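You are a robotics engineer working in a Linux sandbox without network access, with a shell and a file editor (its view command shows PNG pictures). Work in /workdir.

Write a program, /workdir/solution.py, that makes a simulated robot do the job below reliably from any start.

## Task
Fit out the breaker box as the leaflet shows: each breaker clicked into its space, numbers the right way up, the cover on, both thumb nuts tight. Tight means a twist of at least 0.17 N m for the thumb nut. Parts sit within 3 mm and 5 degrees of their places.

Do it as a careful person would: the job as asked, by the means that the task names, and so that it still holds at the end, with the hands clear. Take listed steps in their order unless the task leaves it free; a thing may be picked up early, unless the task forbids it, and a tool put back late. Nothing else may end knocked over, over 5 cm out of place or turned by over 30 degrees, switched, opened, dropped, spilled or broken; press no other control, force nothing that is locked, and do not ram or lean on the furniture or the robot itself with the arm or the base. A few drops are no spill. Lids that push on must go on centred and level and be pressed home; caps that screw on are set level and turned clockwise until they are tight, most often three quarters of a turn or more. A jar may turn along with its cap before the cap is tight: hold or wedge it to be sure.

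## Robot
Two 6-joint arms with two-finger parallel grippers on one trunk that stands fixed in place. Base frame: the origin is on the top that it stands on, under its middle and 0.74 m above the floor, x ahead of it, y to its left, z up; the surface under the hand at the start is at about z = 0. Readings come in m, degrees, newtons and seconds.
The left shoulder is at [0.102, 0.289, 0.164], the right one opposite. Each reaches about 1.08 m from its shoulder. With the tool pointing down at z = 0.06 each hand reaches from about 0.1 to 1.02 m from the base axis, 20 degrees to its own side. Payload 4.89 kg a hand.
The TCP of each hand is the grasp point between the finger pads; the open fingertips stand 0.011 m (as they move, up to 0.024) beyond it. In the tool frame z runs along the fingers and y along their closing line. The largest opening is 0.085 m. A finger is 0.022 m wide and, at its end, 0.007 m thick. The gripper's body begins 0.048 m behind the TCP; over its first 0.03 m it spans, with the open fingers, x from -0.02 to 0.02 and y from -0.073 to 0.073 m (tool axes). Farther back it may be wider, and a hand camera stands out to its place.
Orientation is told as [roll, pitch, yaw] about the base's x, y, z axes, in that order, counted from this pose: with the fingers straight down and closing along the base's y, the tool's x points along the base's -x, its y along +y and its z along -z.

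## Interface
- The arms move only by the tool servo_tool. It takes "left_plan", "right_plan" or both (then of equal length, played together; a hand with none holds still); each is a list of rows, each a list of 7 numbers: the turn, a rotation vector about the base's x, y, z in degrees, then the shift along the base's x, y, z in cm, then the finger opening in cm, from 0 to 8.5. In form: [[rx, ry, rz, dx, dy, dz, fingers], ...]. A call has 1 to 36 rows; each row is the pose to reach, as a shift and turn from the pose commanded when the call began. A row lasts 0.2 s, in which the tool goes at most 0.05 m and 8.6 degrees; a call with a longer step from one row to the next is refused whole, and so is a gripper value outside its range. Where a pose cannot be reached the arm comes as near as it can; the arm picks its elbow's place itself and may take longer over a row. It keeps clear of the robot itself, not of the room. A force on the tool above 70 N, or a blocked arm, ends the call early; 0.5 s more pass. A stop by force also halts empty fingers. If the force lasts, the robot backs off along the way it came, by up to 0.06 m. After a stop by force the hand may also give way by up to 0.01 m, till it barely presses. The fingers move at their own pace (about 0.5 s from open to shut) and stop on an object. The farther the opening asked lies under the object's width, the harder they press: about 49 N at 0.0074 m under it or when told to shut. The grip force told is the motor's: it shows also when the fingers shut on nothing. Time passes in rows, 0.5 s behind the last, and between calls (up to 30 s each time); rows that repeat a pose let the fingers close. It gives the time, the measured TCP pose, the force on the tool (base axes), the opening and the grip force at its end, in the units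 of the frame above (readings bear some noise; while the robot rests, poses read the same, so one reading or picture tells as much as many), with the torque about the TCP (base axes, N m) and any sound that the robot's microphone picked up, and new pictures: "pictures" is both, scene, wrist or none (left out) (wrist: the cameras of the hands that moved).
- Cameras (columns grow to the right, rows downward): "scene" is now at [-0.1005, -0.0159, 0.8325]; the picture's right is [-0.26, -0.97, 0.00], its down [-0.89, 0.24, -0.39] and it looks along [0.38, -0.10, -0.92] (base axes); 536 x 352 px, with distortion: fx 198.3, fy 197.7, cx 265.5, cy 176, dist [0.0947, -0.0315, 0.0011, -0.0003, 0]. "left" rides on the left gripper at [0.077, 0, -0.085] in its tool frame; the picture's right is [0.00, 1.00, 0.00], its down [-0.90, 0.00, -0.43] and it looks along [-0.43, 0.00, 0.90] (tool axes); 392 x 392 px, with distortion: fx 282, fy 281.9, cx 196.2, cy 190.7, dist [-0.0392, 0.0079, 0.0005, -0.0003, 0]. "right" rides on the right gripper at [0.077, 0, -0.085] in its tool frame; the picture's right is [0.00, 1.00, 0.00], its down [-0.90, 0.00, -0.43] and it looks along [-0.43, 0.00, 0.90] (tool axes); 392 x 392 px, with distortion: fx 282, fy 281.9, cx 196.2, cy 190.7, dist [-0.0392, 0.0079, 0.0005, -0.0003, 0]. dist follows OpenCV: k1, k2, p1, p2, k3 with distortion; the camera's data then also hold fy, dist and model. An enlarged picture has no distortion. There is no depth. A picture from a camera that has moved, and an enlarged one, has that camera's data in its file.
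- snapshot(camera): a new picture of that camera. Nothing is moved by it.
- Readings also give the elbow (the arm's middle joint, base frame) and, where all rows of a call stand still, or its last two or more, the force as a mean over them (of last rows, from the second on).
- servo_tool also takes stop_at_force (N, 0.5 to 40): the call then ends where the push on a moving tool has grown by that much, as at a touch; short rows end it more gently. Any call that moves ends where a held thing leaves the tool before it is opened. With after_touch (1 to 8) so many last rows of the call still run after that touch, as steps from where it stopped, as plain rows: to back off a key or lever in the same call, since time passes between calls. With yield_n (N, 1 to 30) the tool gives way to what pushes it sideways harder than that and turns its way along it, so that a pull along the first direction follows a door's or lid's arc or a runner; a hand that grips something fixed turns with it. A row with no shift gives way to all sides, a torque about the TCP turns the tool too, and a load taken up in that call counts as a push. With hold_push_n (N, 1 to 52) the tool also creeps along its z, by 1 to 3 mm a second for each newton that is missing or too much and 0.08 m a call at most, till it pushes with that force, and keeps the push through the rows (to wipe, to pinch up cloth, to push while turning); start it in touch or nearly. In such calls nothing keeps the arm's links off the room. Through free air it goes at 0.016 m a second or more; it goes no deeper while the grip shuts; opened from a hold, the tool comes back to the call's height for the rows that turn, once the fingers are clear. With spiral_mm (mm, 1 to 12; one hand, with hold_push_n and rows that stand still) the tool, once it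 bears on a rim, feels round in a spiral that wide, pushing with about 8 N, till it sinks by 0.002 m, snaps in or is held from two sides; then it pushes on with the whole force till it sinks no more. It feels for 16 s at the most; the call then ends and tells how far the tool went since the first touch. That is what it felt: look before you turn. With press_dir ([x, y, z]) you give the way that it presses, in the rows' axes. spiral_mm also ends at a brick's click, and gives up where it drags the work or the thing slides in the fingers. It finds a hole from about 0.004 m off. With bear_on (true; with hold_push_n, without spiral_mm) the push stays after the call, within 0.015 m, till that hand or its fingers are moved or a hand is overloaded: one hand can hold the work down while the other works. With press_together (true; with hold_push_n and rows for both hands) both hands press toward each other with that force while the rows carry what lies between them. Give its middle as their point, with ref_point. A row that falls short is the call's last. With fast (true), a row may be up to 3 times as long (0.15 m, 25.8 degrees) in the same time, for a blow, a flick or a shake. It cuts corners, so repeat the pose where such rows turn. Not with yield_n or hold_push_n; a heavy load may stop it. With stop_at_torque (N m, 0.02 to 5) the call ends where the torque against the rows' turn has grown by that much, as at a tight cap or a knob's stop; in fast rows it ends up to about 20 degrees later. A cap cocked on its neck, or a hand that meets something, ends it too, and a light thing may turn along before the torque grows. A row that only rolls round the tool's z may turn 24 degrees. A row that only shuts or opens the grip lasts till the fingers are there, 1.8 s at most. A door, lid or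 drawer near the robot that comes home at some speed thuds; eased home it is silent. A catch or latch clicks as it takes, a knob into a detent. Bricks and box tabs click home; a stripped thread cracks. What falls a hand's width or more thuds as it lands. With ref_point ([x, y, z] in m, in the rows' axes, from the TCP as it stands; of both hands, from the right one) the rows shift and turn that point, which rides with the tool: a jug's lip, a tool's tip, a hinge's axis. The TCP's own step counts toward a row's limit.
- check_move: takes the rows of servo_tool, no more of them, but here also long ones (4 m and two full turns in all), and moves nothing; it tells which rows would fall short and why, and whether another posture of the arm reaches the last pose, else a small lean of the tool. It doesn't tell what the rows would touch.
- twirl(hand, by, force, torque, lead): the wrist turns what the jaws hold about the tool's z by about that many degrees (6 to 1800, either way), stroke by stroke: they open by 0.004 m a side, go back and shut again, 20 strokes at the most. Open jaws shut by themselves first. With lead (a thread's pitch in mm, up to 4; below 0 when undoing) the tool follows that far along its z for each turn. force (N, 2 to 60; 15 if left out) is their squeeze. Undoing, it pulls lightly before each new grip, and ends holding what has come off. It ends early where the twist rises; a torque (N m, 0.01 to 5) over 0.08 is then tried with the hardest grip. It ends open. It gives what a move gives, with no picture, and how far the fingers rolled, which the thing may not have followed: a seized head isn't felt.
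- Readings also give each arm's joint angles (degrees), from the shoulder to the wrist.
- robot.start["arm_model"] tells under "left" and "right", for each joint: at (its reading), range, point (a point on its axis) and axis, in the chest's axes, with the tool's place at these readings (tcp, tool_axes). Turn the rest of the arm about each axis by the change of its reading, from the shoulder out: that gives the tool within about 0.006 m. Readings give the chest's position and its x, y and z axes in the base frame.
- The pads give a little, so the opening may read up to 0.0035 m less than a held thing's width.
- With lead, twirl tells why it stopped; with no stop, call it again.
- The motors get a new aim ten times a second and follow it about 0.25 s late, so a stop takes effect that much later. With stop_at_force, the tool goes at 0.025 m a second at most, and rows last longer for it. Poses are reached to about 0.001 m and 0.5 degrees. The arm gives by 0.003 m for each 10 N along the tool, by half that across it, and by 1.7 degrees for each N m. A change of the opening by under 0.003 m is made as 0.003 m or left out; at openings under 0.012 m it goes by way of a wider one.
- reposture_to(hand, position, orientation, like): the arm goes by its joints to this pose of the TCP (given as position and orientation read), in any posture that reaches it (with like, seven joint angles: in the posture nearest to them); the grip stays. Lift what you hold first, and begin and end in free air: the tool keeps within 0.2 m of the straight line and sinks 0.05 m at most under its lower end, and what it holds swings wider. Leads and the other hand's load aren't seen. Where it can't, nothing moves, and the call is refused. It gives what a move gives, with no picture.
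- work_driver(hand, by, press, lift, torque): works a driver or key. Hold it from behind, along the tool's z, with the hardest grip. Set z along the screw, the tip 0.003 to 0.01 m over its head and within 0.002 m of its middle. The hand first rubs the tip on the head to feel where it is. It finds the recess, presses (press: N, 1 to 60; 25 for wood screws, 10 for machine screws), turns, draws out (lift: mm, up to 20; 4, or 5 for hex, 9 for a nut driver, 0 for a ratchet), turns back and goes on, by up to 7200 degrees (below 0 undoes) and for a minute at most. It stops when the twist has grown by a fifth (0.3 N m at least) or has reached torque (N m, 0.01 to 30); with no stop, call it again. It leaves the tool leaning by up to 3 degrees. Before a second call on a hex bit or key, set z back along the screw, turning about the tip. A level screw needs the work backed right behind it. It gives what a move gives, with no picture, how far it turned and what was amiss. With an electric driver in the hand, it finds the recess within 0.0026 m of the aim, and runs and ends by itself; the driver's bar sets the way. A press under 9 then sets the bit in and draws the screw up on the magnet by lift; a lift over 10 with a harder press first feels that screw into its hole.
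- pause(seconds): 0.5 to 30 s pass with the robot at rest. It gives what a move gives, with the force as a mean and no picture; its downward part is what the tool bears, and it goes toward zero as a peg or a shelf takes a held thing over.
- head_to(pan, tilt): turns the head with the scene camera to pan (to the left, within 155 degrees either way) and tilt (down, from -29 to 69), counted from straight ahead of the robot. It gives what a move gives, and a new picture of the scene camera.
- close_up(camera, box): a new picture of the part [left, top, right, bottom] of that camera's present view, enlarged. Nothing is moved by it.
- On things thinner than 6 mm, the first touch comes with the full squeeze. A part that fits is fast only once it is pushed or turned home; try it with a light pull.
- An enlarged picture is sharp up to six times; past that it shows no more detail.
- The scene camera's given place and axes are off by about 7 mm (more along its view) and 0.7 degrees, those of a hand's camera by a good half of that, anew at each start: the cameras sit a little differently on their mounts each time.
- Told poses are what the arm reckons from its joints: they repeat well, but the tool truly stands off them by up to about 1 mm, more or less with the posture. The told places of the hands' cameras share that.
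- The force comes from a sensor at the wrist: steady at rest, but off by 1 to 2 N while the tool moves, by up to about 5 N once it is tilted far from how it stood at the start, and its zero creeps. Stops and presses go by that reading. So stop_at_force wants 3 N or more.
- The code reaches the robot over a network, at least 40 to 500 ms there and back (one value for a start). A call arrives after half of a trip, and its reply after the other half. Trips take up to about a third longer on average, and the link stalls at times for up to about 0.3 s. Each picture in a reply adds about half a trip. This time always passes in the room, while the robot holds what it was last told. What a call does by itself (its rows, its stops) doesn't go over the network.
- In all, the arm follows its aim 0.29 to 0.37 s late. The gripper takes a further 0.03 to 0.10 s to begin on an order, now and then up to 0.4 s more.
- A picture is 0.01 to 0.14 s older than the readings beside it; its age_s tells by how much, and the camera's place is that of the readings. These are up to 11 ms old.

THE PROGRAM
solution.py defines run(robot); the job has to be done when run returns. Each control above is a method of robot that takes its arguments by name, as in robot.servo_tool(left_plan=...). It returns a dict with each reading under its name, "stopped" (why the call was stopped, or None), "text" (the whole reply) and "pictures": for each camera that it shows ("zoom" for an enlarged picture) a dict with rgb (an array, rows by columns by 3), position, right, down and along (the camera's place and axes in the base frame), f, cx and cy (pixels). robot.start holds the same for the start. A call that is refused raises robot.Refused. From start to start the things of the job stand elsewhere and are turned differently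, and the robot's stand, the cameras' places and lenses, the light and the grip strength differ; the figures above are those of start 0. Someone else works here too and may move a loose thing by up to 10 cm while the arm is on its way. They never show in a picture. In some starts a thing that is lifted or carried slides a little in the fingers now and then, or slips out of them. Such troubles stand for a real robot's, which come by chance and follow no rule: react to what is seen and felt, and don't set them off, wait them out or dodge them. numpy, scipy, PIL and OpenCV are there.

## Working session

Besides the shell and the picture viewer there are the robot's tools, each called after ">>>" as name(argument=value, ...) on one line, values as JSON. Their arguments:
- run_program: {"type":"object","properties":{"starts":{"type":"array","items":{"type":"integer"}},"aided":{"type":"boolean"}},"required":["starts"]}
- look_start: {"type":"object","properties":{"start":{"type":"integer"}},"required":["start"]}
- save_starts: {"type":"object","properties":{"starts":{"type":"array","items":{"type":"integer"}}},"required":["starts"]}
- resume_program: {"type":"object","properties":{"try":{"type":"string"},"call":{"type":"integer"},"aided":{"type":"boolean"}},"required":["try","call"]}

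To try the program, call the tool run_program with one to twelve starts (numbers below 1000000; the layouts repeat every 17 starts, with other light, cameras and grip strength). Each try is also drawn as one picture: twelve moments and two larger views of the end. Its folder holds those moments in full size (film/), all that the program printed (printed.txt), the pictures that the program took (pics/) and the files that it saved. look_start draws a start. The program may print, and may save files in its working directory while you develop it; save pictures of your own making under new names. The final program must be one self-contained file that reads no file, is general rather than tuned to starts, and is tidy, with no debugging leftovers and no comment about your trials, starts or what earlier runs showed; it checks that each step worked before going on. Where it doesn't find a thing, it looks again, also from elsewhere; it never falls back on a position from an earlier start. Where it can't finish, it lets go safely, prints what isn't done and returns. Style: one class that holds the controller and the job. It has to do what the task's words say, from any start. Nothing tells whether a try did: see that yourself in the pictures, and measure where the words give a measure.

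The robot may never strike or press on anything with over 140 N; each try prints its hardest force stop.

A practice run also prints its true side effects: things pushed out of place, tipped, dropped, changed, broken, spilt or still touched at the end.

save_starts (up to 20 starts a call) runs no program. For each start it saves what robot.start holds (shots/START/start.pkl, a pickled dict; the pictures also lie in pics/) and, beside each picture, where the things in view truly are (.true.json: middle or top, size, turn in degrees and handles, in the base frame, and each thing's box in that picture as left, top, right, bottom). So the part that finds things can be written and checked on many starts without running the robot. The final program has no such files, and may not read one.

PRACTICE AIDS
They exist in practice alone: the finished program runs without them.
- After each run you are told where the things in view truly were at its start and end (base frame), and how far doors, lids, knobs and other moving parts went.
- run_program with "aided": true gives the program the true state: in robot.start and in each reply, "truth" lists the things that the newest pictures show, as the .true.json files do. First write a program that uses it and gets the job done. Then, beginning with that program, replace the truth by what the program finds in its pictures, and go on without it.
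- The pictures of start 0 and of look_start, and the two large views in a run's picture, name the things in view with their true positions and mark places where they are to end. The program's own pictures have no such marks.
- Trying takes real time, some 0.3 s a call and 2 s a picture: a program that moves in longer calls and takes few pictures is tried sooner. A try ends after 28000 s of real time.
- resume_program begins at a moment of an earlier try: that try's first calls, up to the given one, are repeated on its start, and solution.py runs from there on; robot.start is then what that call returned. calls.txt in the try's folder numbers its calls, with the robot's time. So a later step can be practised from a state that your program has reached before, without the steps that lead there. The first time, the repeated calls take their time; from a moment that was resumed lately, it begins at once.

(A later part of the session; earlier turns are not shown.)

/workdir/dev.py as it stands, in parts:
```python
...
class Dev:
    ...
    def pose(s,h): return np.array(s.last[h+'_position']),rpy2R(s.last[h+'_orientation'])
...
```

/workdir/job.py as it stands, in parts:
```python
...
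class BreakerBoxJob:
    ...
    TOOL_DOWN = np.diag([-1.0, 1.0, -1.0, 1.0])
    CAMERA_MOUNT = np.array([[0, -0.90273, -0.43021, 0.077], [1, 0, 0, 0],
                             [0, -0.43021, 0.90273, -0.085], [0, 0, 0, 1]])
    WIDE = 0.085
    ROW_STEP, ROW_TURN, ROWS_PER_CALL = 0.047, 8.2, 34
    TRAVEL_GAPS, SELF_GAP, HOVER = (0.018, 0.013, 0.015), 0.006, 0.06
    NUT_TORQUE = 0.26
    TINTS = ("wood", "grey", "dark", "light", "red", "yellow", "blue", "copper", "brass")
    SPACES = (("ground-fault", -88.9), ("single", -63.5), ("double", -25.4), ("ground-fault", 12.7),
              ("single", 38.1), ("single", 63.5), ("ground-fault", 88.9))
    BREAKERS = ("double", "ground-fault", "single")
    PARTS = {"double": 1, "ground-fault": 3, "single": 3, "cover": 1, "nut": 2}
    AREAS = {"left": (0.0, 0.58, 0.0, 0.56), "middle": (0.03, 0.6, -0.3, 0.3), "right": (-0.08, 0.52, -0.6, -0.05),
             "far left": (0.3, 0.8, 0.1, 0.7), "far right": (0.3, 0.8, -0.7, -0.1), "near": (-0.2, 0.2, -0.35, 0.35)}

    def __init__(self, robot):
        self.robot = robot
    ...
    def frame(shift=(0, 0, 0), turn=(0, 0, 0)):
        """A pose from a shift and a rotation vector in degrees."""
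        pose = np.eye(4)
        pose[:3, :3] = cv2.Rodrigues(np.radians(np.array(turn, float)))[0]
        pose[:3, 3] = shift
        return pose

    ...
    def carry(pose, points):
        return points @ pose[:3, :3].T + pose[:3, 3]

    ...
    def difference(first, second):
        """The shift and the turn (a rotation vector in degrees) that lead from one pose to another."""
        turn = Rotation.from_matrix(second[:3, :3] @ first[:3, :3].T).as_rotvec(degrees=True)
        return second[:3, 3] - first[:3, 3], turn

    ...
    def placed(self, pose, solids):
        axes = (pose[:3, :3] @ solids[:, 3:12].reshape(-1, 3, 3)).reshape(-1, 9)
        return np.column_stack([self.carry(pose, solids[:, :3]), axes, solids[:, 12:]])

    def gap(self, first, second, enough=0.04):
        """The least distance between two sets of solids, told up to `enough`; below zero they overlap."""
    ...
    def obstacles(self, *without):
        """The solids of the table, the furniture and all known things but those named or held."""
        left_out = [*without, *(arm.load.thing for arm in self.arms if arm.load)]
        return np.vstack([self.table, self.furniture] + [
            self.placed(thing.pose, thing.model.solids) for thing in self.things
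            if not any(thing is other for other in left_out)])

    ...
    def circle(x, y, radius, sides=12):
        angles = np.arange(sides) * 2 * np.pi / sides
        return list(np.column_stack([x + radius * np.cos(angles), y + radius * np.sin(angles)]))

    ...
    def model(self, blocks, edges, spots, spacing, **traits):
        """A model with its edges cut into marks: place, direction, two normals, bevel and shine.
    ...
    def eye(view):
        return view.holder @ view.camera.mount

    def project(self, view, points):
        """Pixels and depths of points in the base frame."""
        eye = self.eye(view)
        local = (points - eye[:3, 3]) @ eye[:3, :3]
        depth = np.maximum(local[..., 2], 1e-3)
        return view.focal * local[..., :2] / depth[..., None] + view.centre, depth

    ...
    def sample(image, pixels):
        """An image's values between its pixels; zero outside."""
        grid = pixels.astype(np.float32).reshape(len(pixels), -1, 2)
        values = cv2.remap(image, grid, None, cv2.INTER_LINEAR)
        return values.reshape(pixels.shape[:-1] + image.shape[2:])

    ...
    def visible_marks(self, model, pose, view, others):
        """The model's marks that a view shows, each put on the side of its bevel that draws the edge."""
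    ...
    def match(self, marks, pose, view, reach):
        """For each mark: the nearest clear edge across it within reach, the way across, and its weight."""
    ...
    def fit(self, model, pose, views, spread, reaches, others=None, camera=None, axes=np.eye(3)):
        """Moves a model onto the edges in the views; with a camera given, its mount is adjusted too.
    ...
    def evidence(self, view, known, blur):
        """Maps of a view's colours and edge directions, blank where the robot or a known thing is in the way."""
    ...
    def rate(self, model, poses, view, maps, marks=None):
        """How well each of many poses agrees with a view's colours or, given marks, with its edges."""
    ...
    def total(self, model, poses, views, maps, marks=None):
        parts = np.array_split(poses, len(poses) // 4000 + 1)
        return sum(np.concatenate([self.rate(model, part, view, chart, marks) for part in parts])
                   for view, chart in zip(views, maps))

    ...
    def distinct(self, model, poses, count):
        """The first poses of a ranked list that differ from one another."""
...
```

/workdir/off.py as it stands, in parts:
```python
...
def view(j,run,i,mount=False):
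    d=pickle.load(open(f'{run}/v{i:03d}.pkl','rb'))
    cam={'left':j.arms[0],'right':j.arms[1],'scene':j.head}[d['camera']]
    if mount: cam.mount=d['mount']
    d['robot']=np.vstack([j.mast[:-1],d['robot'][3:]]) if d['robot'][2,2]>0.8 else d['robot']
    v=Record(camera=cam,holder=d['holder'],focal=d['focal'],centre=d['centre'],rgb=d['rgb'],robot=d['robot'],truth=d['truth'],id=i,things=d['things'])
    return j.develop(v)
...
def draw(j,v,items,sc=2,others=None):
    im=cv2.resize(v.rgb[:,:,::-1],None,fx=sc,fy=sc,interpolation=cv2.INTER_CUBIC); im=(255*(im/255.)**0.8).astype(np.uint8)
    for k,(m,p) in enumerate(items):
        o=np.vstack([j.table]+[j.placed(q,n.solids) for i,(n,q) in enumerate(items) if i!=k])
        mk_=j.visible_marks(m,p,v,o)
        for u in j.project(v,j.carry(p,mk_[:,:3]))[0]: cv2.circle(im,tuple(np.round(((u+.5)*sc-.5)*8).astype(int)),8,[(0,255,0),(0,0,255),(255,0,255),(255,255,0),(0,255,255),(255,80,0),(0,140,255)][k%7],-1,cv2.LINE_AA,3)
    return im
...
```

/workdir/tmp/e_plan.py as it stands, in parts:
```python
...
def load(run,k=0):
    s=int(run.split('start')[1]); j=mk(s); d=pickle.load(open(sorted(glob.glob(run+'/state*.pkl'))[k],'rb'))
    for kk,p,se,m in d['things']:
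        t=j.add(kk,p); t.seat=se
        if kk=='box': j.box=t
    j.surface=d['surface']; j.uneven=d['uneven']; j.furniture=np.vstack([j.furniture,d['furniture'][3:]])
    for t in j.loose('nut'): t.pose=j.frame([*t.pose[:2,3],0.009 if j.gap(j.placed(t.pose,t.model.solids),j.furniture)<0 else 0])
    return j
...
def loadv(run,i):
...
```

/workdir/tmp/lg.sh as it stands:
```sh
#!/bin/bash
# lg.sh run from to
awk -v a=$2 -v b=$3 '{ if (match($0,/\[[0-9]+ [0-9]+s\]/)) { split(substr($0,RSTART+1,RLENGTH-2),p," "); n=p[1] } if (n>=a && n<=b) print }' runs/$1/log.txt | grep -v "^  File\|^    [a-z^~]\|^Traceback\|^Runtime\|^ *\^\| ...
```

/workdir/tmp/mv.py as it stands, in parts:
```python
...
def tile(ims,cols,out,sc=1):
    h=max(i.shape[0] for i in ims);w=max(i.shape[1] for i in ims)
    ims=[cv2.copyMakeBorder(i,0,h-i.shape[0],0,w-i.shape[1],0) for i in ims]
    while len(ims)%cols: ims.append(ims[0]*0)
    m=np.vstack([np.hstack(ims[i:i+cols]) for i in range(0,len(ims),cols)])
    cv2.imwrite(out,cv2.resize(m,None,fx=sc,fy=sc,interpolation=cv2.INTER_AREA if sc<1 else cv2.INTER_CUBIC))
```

View /workdir/tmp/a.png

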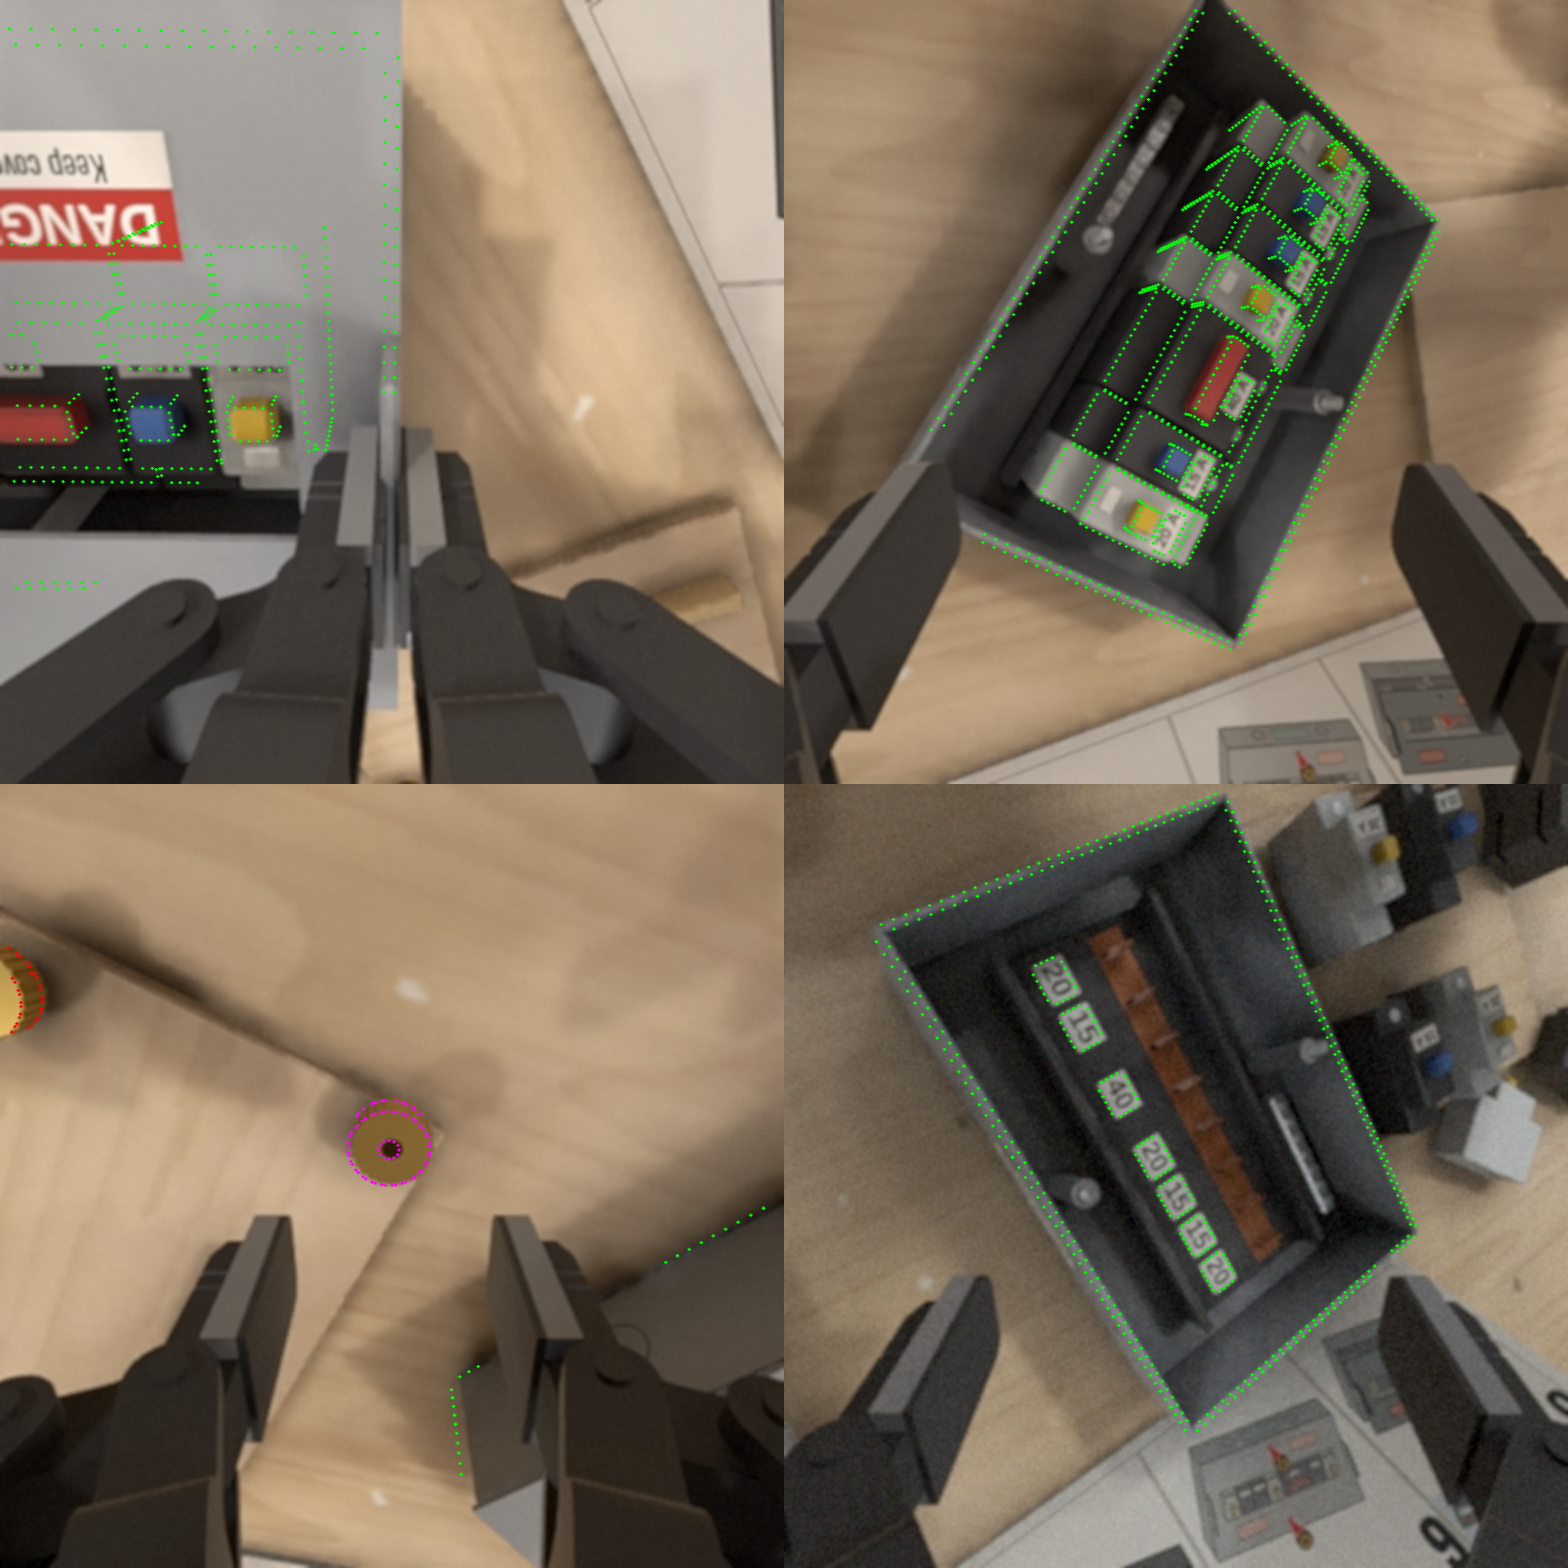

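```bash
cd /workdir && grep -n "refit nut@\[21[01]" runs/021_start20/log.txt | tail -3 | cut -c1-150; cat > tmp/e3.py <<'E'
from e_plan import *
import re
for run in sorted(glob.glob('runs/021_start*'))+sorted(glob.glob('runs/017_start2[1467]'))+['runs/017_start18']:
    st=sorted(glob.glob(run+'/state*.pkl'))[0]; n=pickle.load(open(st,'rb'))['nview']
    j=loadv(run,n+1); out=[]
    for arm in j.arms:
        ids=[i for i in range(1,n) if pickle.load(open(run+'/v%03d.pkl'%i,'rb'))['camera']==arm.name][:5]
        S=[];N=[];vs=[view(j,run,i) for i in ids]
        for v in vs:
            m=j.visible_marks(j.box.model,j.box.pose,v,j.table); found,across,w,span=j.match(m,j.box.pose,v,0.0015)
            t=j.sample(v.tone,found[:,None]+np.array([-.5,.5])[None,:,None]*across[:,None]); s=np.linalg.norm(t[:,1]-t[:,0],axis=1); S.append(s)
            g=np.linalg.norm(cv2.blur(v.tone,(1,4))[:,1:]-cv2.blur(v.tone,(1,4))[:,:-1],axis=2); dark=v.rgb.mean(2)[:,1:]<70; N.append([np.median(g),np.median(g[dark])])
        sup=j.fit(j.box.model,j.box.pose,vs,(1,1,1,.1,.1,.3),(1.5,1.5))[1]
        fl=j.fit(j.box.model,j.box.pose@j.frame(turn=(0,0,180)),vs,(1,1,1,.1,.1,.3),(3,2,1.5,1.5))[1]
        out.append('%s med %.2f noise %.3f %.3f sup %.2f flip %.2f bright %d'%(arm.name[0],np.median(np.concatenate(S)),*np.median(N,0),sup,fl,np.median([v.rgb.mean() for v in vs])))
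    print(run[5:],' | '.join(out))
E
PYTHONPATH=$PYTHONPATH:/workdir/tmp python tmp/e3.py
```

```text
312:   refit nut@[210.7, -225.4, 16.8] tilt 0 True 0.95/157 0.94/157 0.77/187 v [153, 154] moved 1.4
318:   refit nut@[210.7, -225.4, 16.8] tilt 0 None 0.20/41 v [156, 157] moved 0.0
338:   refit nut@[210.7, -225.4, 16.8] tilt 0 False 0.19/124 0.20/123 0.18/155 v [163, 164] moved 0.0
021_start17 l med 0.78 noise 0.058 0.067 sup 0.84 flip 0.69 bright 67 | r med 0.93 noise 0.072 0.092 sup 0.81 flip 0.68 bright 78
021_start19 l med 1.05 noise 0.058 0.082 sup 0.85 flip 0.67 bright 78 | r med 1.38 noise 0.088 0.116 sup 0.89 flip 0.71 bright 92
021_start20 l med 1.43 noise 0.059 0.084 sup 0.92 flip 0.74 bright 89 | r med 0.95 noise 0.062 0.084 sup 0.79 flip 0.67 bright 80
021_start22 l med 1.31 noise 0.081 0.105 sup 0.91 flip 0.73 bright 102 | r med 1.11 noise 0.064 0.089 sup 0.93 flip 0.74 bright 97
021_start23 l med 1.32 noise 0.089 0.115 sup 0.90 flip 0.69 bright 90 | r med 1.30 noise 0.062 0.079 sup 0.89 flip 0.71 bright 80
021_start25 l med 1.12 noise 0.061 0.075 sup 0.93 flip 0.74 bright 79 | r med 1.17 noise 0.056 0.072 sup 0.93 flip 0.74 bright 85
021_start28 l med 0.97 noise 0.095 0.127 sup 0.89 flip 0.70 bright 75 | r med 1.23 noise 0.059 0.084 sup 0.90 flip 0.72 bright 82
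021_start29 l med 1.04 noise 0.081 0.106 sup 0.87 flip 0.69 bright 79 | r med 1.04 noise 0.078 0.106 sup 0.82 flip 0.65 bright 84
021_start30 l med 1.27 noise 0.081 0.100 sup 0.91 flip 0.73 bright 75 | r med 1.00 noise 0.096 0.132 sup 0.71 flip 0.60 bright 74
021_start31 l med 1.01 noise 0.066 0.096 sup 0.82 flip 0.65 bright 78 | r med 1.08 noise 0.087 0.120 sup 0.79 flip 0.63 bright 80
021_start32 l med 1.09 noise 0.066 0.083 sup 0.79 flip 0.64 bright 99 | r med 1.38 noise 0.071 0.090 sup 0.88 flip 0.69 bright 106
021_start33 l med 1.29 noise 0.083 0.115 sup 0.92 flip 0.74 bright 102 | r med 0.98 noise 0.053 0.080 sup 0.82 flip 0.69 bright 85
017_start21 l med 1.30 noise 0.062 0.078 sup 0.91 flip 0.73 bright 91 | r med 1.29 noise 0.068 0.093 sup 0.89 flip 0.69 bright 108
017_start24 l med 1.42 noise 0.069 0.098 sup 0.91 flip 0.71 bright 89 | r med 1.05 noise 0.059 0.082 sup 0.85 flip 0.69 bright 90
017_start26 l med 0.99 noise 0.084 0.118 sup 0.83 flip 0.67 bright 77 | r med 1.01 noise 0.069 0.091 sup 0.87 flip 0.68 bright 71
017_start27 l med 1.47 noise 0.085 0.118 sup 0.91 flip 0.72 bright 92 | r med 1.32 noise 0.081 0.106 sup 0.90 flip 0.71 bright 81
017_start18 l med 1.31 noise 0.068 0.092 sup 0.91 flip 0.73 bright 99 | r med 1.30 noise 0.069 0.093 sup 0.85 flip 0.67 bright 99
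```

```bash
cd /workdir && sed -n '338,346p' runs/021_start20/log.txt | cut -c1-200; cat > tmp/e4.py <<'E'
from e_plan import *
run='runs/021_start30'; j=loadv(run,27); ims=[]
for i in range(10,15):
    v=view(j,run,i); m=j.visible_marks(j.box.model,j.box.pose,v,j.table); found,across,w,span=j.match(m,j.box.pose,v,0.0015)
    px,d=j.project(v,j.carry(j.box.pose,m[:,:3])); e=((found-px)*across).sum(1)
    im=cv2.resize(v.rgb[:,:,::-1],None,fx=2,fy=2,interpolation=cv2.INTER_CUBIC); im=(255*(im/255.)**0.6).astype(np.uint8)
    for u,ee,ww in zip(px,e,w): cv2.circle(im,tuple(np.round(((u+.5)*2-.5)*8).astype(int)),10,(0,255,0) if ww>0.7 and abs(ee)<1 else (255,0,0) if ww<=0.7 else (0,0,255),-1,cv2.LINE_AA,3)
    ims.append(im); print(v.camera.name,(w>.7).mean(),((w>.7)&(abs(e)<1)).mean())
cv2.imwrite('tmp/a.png',np.hstack(ims[1:3]))
print(j.difference(j.CAMERA_MOUNT,j.arms[1].mount))
E
PYTHONPATH=$PYTHONPATH:/workdir/tmp python tmp/e4.py
```

```text
   refit nut@[210.7, -225.4, 16.8] tilt 0 False 0.19/124 0.20/123 0.18/155 v [163, 164] moved 0.0
[605 1623s] detect  1 v [163, 164] ['nut@[252.1, -280.7, 17.1] tilt 0 m1.77']
[605 1623s] plan left nut@[252.1, -280.7, 17.1] tilt 0 w25 lean 0 SEAT cpu 0.2
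   refit nut@[252.8, -280.1, 17.4] tilt 0 True 1.00/151 1.00/151 0.72/183 v [165, 166] moved 0.9
[612 1673s] plan left nut@[252.8, -280.1, 17.4] tilt 0 w25 lean 0 SEAT cpu 0.2
   hover 0.86/74 v 167
   grip v168 0.98/58 marks 57 change [0.2, 0.2, -0.0] [0.0, 0.0, -0.0] open 24.8
      * [621 1691s] servo_tool left p [0.0, -68.2, 117.7] F [-0.4, 1.3, -1.0] T [0.2, -0.13, 0.02] open 24.8 []
   load v169 0.98/56 change [-0.0, -0.0, -0.0] [0.0, -0.2, 0.0] vs ideal [-0.1, 0.2, 0.7] [0.0, -0.3, 0.0] open 24.8
right 0.9122807017543859 0.6271929824561403
right 0.9276018099547512 0.5226244343891403
right 0.9144602851323829 0.6537678207739308
right 0.9690721649484536 0.5835051546391753
right 0.8487584650112867 0.5372460496613995
(array([ 0.002, -0.002,  0.   ]), array([0.144, 0.31 , 0.025]))
```

View /workdir/tmp/a.png

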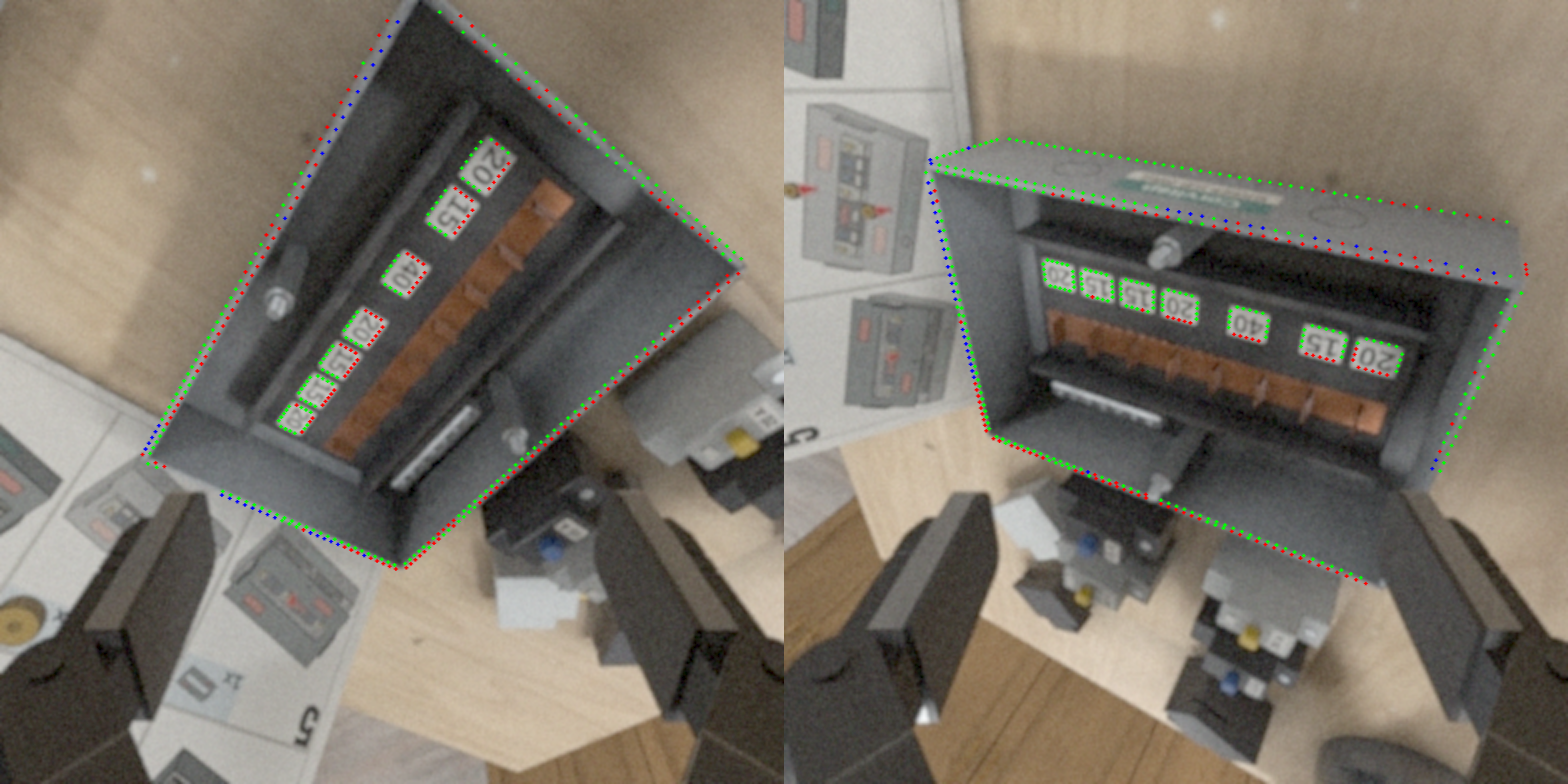

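```bash
cd /workdir && tmp/lg.sh 021_start33 406 1200 200 | grep "plan\|MISHAP\|INDUCED\|FALLEN\|install\|refit" | sed 's/cpu [0-9.]* *//; s/detect FALLEN//; s/ground-fault/gf/g' | cut -c1-150 | head -48; grep -h FALLEN runs/021_start23/log.txt | sed 's/cpu [0-9.]* *//; s/detect FALLEN//' | cut -c1-150
```

```text
[406 1198s] plan right gf@[153.6, -194.9, 35.0] tilt 0 w44 lean 0 SEAT 
[425 1238s] === install gf [88.9, 0.0, 11.0] real 4376
[425 1238s] plan left gf@[735.9, 229.0, 41.3] tilt 93 w25 lean 34 to [156.0, -196.0] lean 60 up 1 
   refit gf@[735.9, 229.0, 41.3] tilt 93 False 0.27/205 0.31/215 0.30/215 v [134, 135] moved 0.0
[442 1298s]  ['gf'] [0.576, 0.896, 0.069, 0.389] 1 v [136, 137, 138, 139] []
[448 1339s] plan left gf@[735.5, 228.7, 41.7] tilt 97 w25 lean 30 to [596.0, 224.0] lean 68 up 1 
   refit gf@[735.5, 228.7, 41.7] tilt 97 False 0.34/223 0.38/225 0.37/217 v [144, 145] moved 0.0
[463 1400s]  ['gf'] [0.576, 0.896, 0.069, 0.389] 1 v [146, 147, 148, 149] ['gf@[869.8, 247.7, 33.8] tilt 152 m1.21']
[463 1400s] plan left gf@[869.8, 247.7, 33.8] tilt 152 w25 lean 10 to [181.0, -196.0] lean 52 up 0 
   refit gf@[869.8, 247.7, 33.8] tilt 152 False 0.34/282 0.33/282 0.33/282 v [150, 151] moved 0.0
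[477 1471s]  ['gf'] [0.71, 1.03, 0.088, 0.408] 1 v [152, 153, 154, 155] []
[483 1513s] plan left gf@[735.8, 227.9, 41.4] tilt 97 w25 lean 31 to [596.0, 224.0] lean 68 up 1 
   refit gf@[735.8, 227.9, 41.4] tilt 97 False 0.39/219 0.38/217 0.39/209 v [160, 161] moved 0.0
[498 1573s]  ['gf'] [0.576, 0.896, 0.068, 0.388] 1 v [162, 163, 164, 165] ['gf@[893.2, 248.3, 34.2] tilt 149 m1.17']
[498 1573s] plan left gf@[893.2, 248.3, 34.2] tilt 149 w76 lean 50 to [121.0, -196.0] lean 30 up 0 
   refit gf@[893.2, 248.3, 34.2] tilt 149 False 0.38/242 0.37/242 0.38/241 v [166, 167] moved 0.0
[512 1644s]  ['gf'] [0.733, 1.053, 0.088, 0.408] 1 v [168, 169, 170, 171] []
[518 1686s] plan left gf@[732.9, 227.1, 44.0] tilt 93 w25 lean 18 to [186.0, -179.0] lean 15 up 0 
   refit gf@[732.9, 227.1, 44.0] tilt 93 False 0.41/198 0.41/199 0.41/195 v [176, 177] moved 0.0
[533 1747s]  ['gf'] [0.573, 0.893, 0.067, 0.387] 1 v [178, 179, 180, 181] []
[539 1788s] plan left gf@[735.8, 228.1, 41.5] tilt 93 w25 lean 27 to [596.0, 224.0] lean 68 up 1 
   refit gf@[735.8, 228.1, 41.5] tilt 93 False 0.36/220 0.34/200 0.35/195 v [186, 187] moved 0.0
[554 1850s]  ['gf'] [0.576, 0.896, 0.068, 0.388] 1 v [188, 189, 190, 191] ['gf@[842.5, 243.6, 34.9] tilt 159 m1.19']
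[554 1850s] plan left gf@[842.5, 243.6, 34.9] tilt 159 w25 lean 40 to [246.0, -214.0] lean 38 up 0 
   refit gf@[842.5, 243.6, 34.9] tilt 159 False 0.34/179 0.33/179 0.33/179 v [192, 193] moved 0.0
[568 1920s]  ['gf'] [0.682, 1.002, 0.084, 0.404] 1 v [194, 195, 196, 197] []
[574 1961s] plan left gf@[735.8, 229.2, 41.3] tilt 92 w25 lean 33 to [156.0, -196.0] lean 60 up 1 
   refit gf@[735.8, 229.2, 41.3] tilt 92 False 0.34/196 0.36/196 0.33/193 v [202, 203] moved 0.0
[589 2019s]  ['gf'] [0.576, 0.896, 0.069, 0.389] 1 v [204, 205, 206, 207] []
[595 2060s] plan left gf@[735.8, 228.5, 41.4] tilt 97 w25 lean 31 to [596.0, 224.0] lean 68 up 1 
   refit gf@[735.8, 228.5, 41.4] tilt 97 False 0.37/225 0.39/226 0.38/218 v [212, 213] moved 0.0
[610 2118s]  ['gf'] [0.576, 0.896, 0.068, 0.388] 1 v [214, 215, 216, 217] []
[616 2159s] plan left gf@[733.0, 227.1, 44.0] tilt 93 w25 lean 18 to [186.0, -179.0] lean 15 up 0 
   refit gf@[733.0, 227.1, 44.0] tilt 93 False 0.45/198 0.44/202 0.43/199 v [222, 223] moved 0.0
[631 2220s]  ['gf'] [0.573, 0.893, 0.067, 0.387] 1 v [224, 225, 226, 227] ['gf@[890.0, 247.7, 34.9] tilt 137 m1.25']
[631 2220s] plan left gf@[890.0, 247.7, 34.9] tilt 137 w25 lean 11 to [181.0, -196.0] lean 45 up 0 
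   refit gf@[890.0, 247.7, 34.9] tilt 137 False 0.41/243 0.41/245 0.41/245 v [228, 229] moved 0.0
[645 2290s]  ['gf'] [0.73, 1.05, 0.088, 0.408] 1 v [230, 231, 232, 233] []
[651 2332s] plan left gf@[732.3, 227.3, 44.1] tilt 87 w25 lean 19 to [186.0, -179.0] lean 22 up 0 
   refit gf@[732.3, 227.3, 44.1] tilt 87 False 0.38/187 0.40/181 0.40/178 v [238, 239] moved 0.0
[666 2392s]  ['gf'] [0.572, 0.892, 0.067, 0.387] 1 v [240, 241, 242, 243] []
[672 2432s] plan left gf@[732.8, 227.1, 44.1] tilt 92 w25 lean 17 to [186.0, -179.0] lean 15 up 0 
   refit gf@[732.8, 227.1, 44.1] tilt 92 False 0.37/182 0.42/172 0.41/168 v [248, 249] moved 0.0
[687 2496s]  ['gf'] [0.573, 0.893, 0.067, 0.387] 1 v [250, 251, 252, 253] []
[693 2536s] plan left gf@[735.6, 228.8, 41.6] tilt 97 w25 lean 30 to [596.0, 224.0] lean 68 up 1 
   refit gf@[735.6, 228.8, 41.6] tilt 97 False 0.32/227 0.31/228 0.32/220 v [258, 259] moved 0.0
[708 2592s]  ['gf'] [0.576, 0.896, 0.069, 0.389] 1 v [260, 261, 262, 263] []
[714 2632s] plan left gf@[735.6, 228.6, 41.6] tilt 97 w25 lean 30 to [596.0, 224.0] lean 68 up 1 
[76 279s]  ['double'] [0.126, 0.446, -0.243, 0.077] 1 v [29, 30, 31, 32] ['double@[286.2, -101.5, 57.5] tilt 175 m1.16']
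[88 347s]  ['double'] [0.126, 0.446, -0.261, 0.059] 1 v [35, 36, 37, 38] []
[102 424s]  ['double'] [0.126, 0.446, -0.243, 0.077] 1 v [45, 46, 47, 48] ['double@[222.1, -90.5, 44.7] tilt 172 m1.22']
[114 489s]  ['double'] [0.062, 0.382, -0.251, 0.069] 1 v [51, 52, 53, 54] []
[128 565s]  ['double'] [0.126, 0.446, -0.243, 0.077] 1 v [61, 62, 63, 64] ['double@[211.3, -86.7, 40.0] tilt 156 m1.22']
[242 1020s]  ['double'] [0.051, 0.371, -0.247, 0.073] 1 v [94, 95, 96, 97] []
[256 1095s]  ['double'] [0.126, 0.446, -0.243, 0.077] 1 v [104, 105, 106, 107] ['double@[244.0, -93.2, 43.2] tilt 135 m1.18']
[268 1162s]  ['double'] [0.084, 0.404, -0.253, 0.067] 1 v [110, 111, 112, 113] []
[282 1239s]  ['double'] [0.126, 0.446, -0.243, 0.077] 1 v [120, 121, 122, 123] ['double@[212.0, -87.3, 41.9] tilt 152 m1.20']
[294 1306s]  ['double'] [0.052, 0.372, -0.247, 0.073] 1 v [126, 127, 128, 129] []
[308 1382s]  ['double'] [0.126, 0.446, -0.243, 0.077] 1 v [136, 137, 138, 139] ['double@[220.4, -89.6, 43.4] tilt 175 m1.28']
[320 1448s]  ['double'] [0.06, 0.38, -0.25, 0.07] 1 v [142, 143, 144, 145] []
[334 1524s]  ['double'] [0.126, 0.446, -0.243, 0.077] 1 v [152, 153, 154, 155] ['double@[212.2, -87.5, 43.1] tilt 152 m1.21']
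[346 1590s]  ['double'] [0.052, 0.372, -0.247, 0.073] 1 v [158, 159, 160, 161] []
[360 1664s]  ['double'] [0.126, 0.446, -0.243, 0.077] 1 v [168, 169, 170, 171] []
```

```bash
cd /workdir && cat > tmp/e5.py <<'E'
from e_plan import *
run='runs/021_start22'; j=loadv(run,234); vs=[view(j,run,i,True) for i in (231,232,233,234)]
print([t for t in vs[-1].truth if 'single' in t['name'] and abs(t['centre'][0]-0.224)<0.01])
c=np.array([0.224,-0.068,0.041]); model=j.models['single']
levers=[j.placed(t.pose,t.model.solids[-1:]) for t in j.things if t.kind in j.BREAKERS]
maps=[j.evidence(v,np.vstack([j.table,*levers]),model.step) for v in vs]
# orientation search at the true centre
R=Rotation.random(200000,random_state=0).as_matrix(); P=np.tile(np.eye(4),(len(R),1,1)); P[:,:3,:3]=R; P[:,:3,3]=c-R@model.middle
marks=model.marks[::len(model.marks)//70+1]
col=j.total(model,P,vs,maps); ed=j.total(model,P,vs,maps,marks); o=np.argsort(-(col+1.5*ed)); known=j.obstacles(); res=[]
for p in j.distinct(model,P[o[:5000]],14):
    k=np.argmin(abs(P-p).sum((1,2))); q,s,n=j.fit(model,p,vs,(6,6,6,10,10,10),model.step*np.array([1100,900,700,500,350,300]),known)
    colour=np.average([j.rate(model,q[None],*seen)[0] for seen in zip(vs,maps)],weights=[1+len(j.visible_marks(model,q,v,known)) for v in vs])
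    print('col %.2f edge %.2f | sup %.2f n %d colour %.2f gap %.0f'%(col[k],ed[k],s,n,colour,1000*j.gap(j.placed(q,model.solids),known[1:])),(j.carry(q,model.middle)*1000).round(),q[:3,2].round(2),q[:3,0].round(2)); res.append((s+colour,q))
q=max(res,key=lambda r:r[0])[1]; pickle.dump(q,open('tmp/q22.pkl','wb'))
ims=[]
for v in vs[1:]:
    im=draw(j,v,[(model,q),(j.box.model,j.frame((5,5,0)))],4); u=(j.project(v,c)[0]*4).astype(int); im=cv2.copyMakeBorder(im,250,250,250,250,0)[u[1]:u[1]+500,u[0]:u[0]+500]; ims.append((255*(im/255.)**0.6).astype(np.uint8))
cv2.imwrite('tmp/a.png',np.hstack(ims))
E
PYTHONPATH=$PYTHONPATH:/workdir/tmp python tmp/e5.py
```

```text
[{'name': 'single breaker', 'centre': [0.224, -0.068, 0.041], 'size': [0.025, 0.076, 0.069], 'yaw': 143.0, 'tilt': 90, 'foot_top_z': [0.003, 0.079]}]
col 3.27 edge 0.68 | sup 0.72 n 376 colour 0.75 gap -10 [225. -68.  41.] [0.6  0.8  0.01] [ 0.8  -0.6   0.02]
col 2.96 edge 0.66 | sup 0.50 n 360 colour 0.70 gap -4 [226. -67.  43.] [ 0.01 -0.05 -1.  ] [-0.8   0.6  -0.04]
col 3.15 edge 0.50 | sup 0.26 n 362 colour 0.70 gap -9 [219. -70.  38.] [-0.04  0.42 -0.91] [ 0.87 -0.43 -0.24]
col 2.92 edge 0.55 | sup 0.36 n 432 colour 0.72 gap -9 [225. -67.  38.] [-0.13 -0.33 -0.93] [-0.89  0.45 -0.04]
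col 3.50 edge 0.14 | sup 0.43 n 392 colour 0.79 gap -12 [225. -68.  40.] [0.54 0.84 0.01] [-0.81  0.52  0.27]
col 3.03 edge 0.44 | sup 0.25 n 458 colour 0.72 gap -9 [226. -68.  42.] [ 0.47  0.72 -0.51] [-0.78  0.61  0.15]
col 3.25 edge 0.27 | sup 0.24 n 468 colour 0.75 gap -18 [226. -69.  43.] [0.5  0.8  0.33] [ 0.83 -0.55  0.08]
col 3.10 edge 0.32 | sup 0.25 n 339 colour 0.74 gap -9 [225. -70.  39.] [ 0.05  0.35 -0.94] [ 0.69 -0.69 -0.22]
col 2.98 edge 0.39 | sup 0.28 n 465 colour 0.70 gap -12 [224. -66.  42.] [ 0.42  0.88 -0.24] [-0.85  0.47  0.24]
col 2.98 edge 0.37 | sup 0.30 n 345 colour 0.71 gap -10 [224. -70.  40.] [-0.23  0.61 -0.76] [ 0.71 -0.43 -0.56]
col 2.75 edge 0.50 | sup 0.31 n 363 colour 0.61 gap -8 [222. -71.  39.] [ 0.45  0.35 -0.82] [ 0.8  -0.56  0.2 ]
col 2.74 edge 0.47 | sup 0.28 n 404 colour 0.70 gap -6 [224. -67.  43.] [-0.51 -0.37 -0.78] [ 0.79 -0.55 -0.26]
col 3.05 edge 0.24 | sup 0.36 n 373 colour 0.76 gap -6 [224. -65.  41.] [-0.31  0.16 -0.94] [ 0.79 -0.5  -0.35]
col 2.88 edge 0.34 | sup 0.26 n 403 colour 0.70 gap -10 [225. -71.  38.] [ 0.28  0.63 -0.73] [-0.59  0.71  0.38]
```

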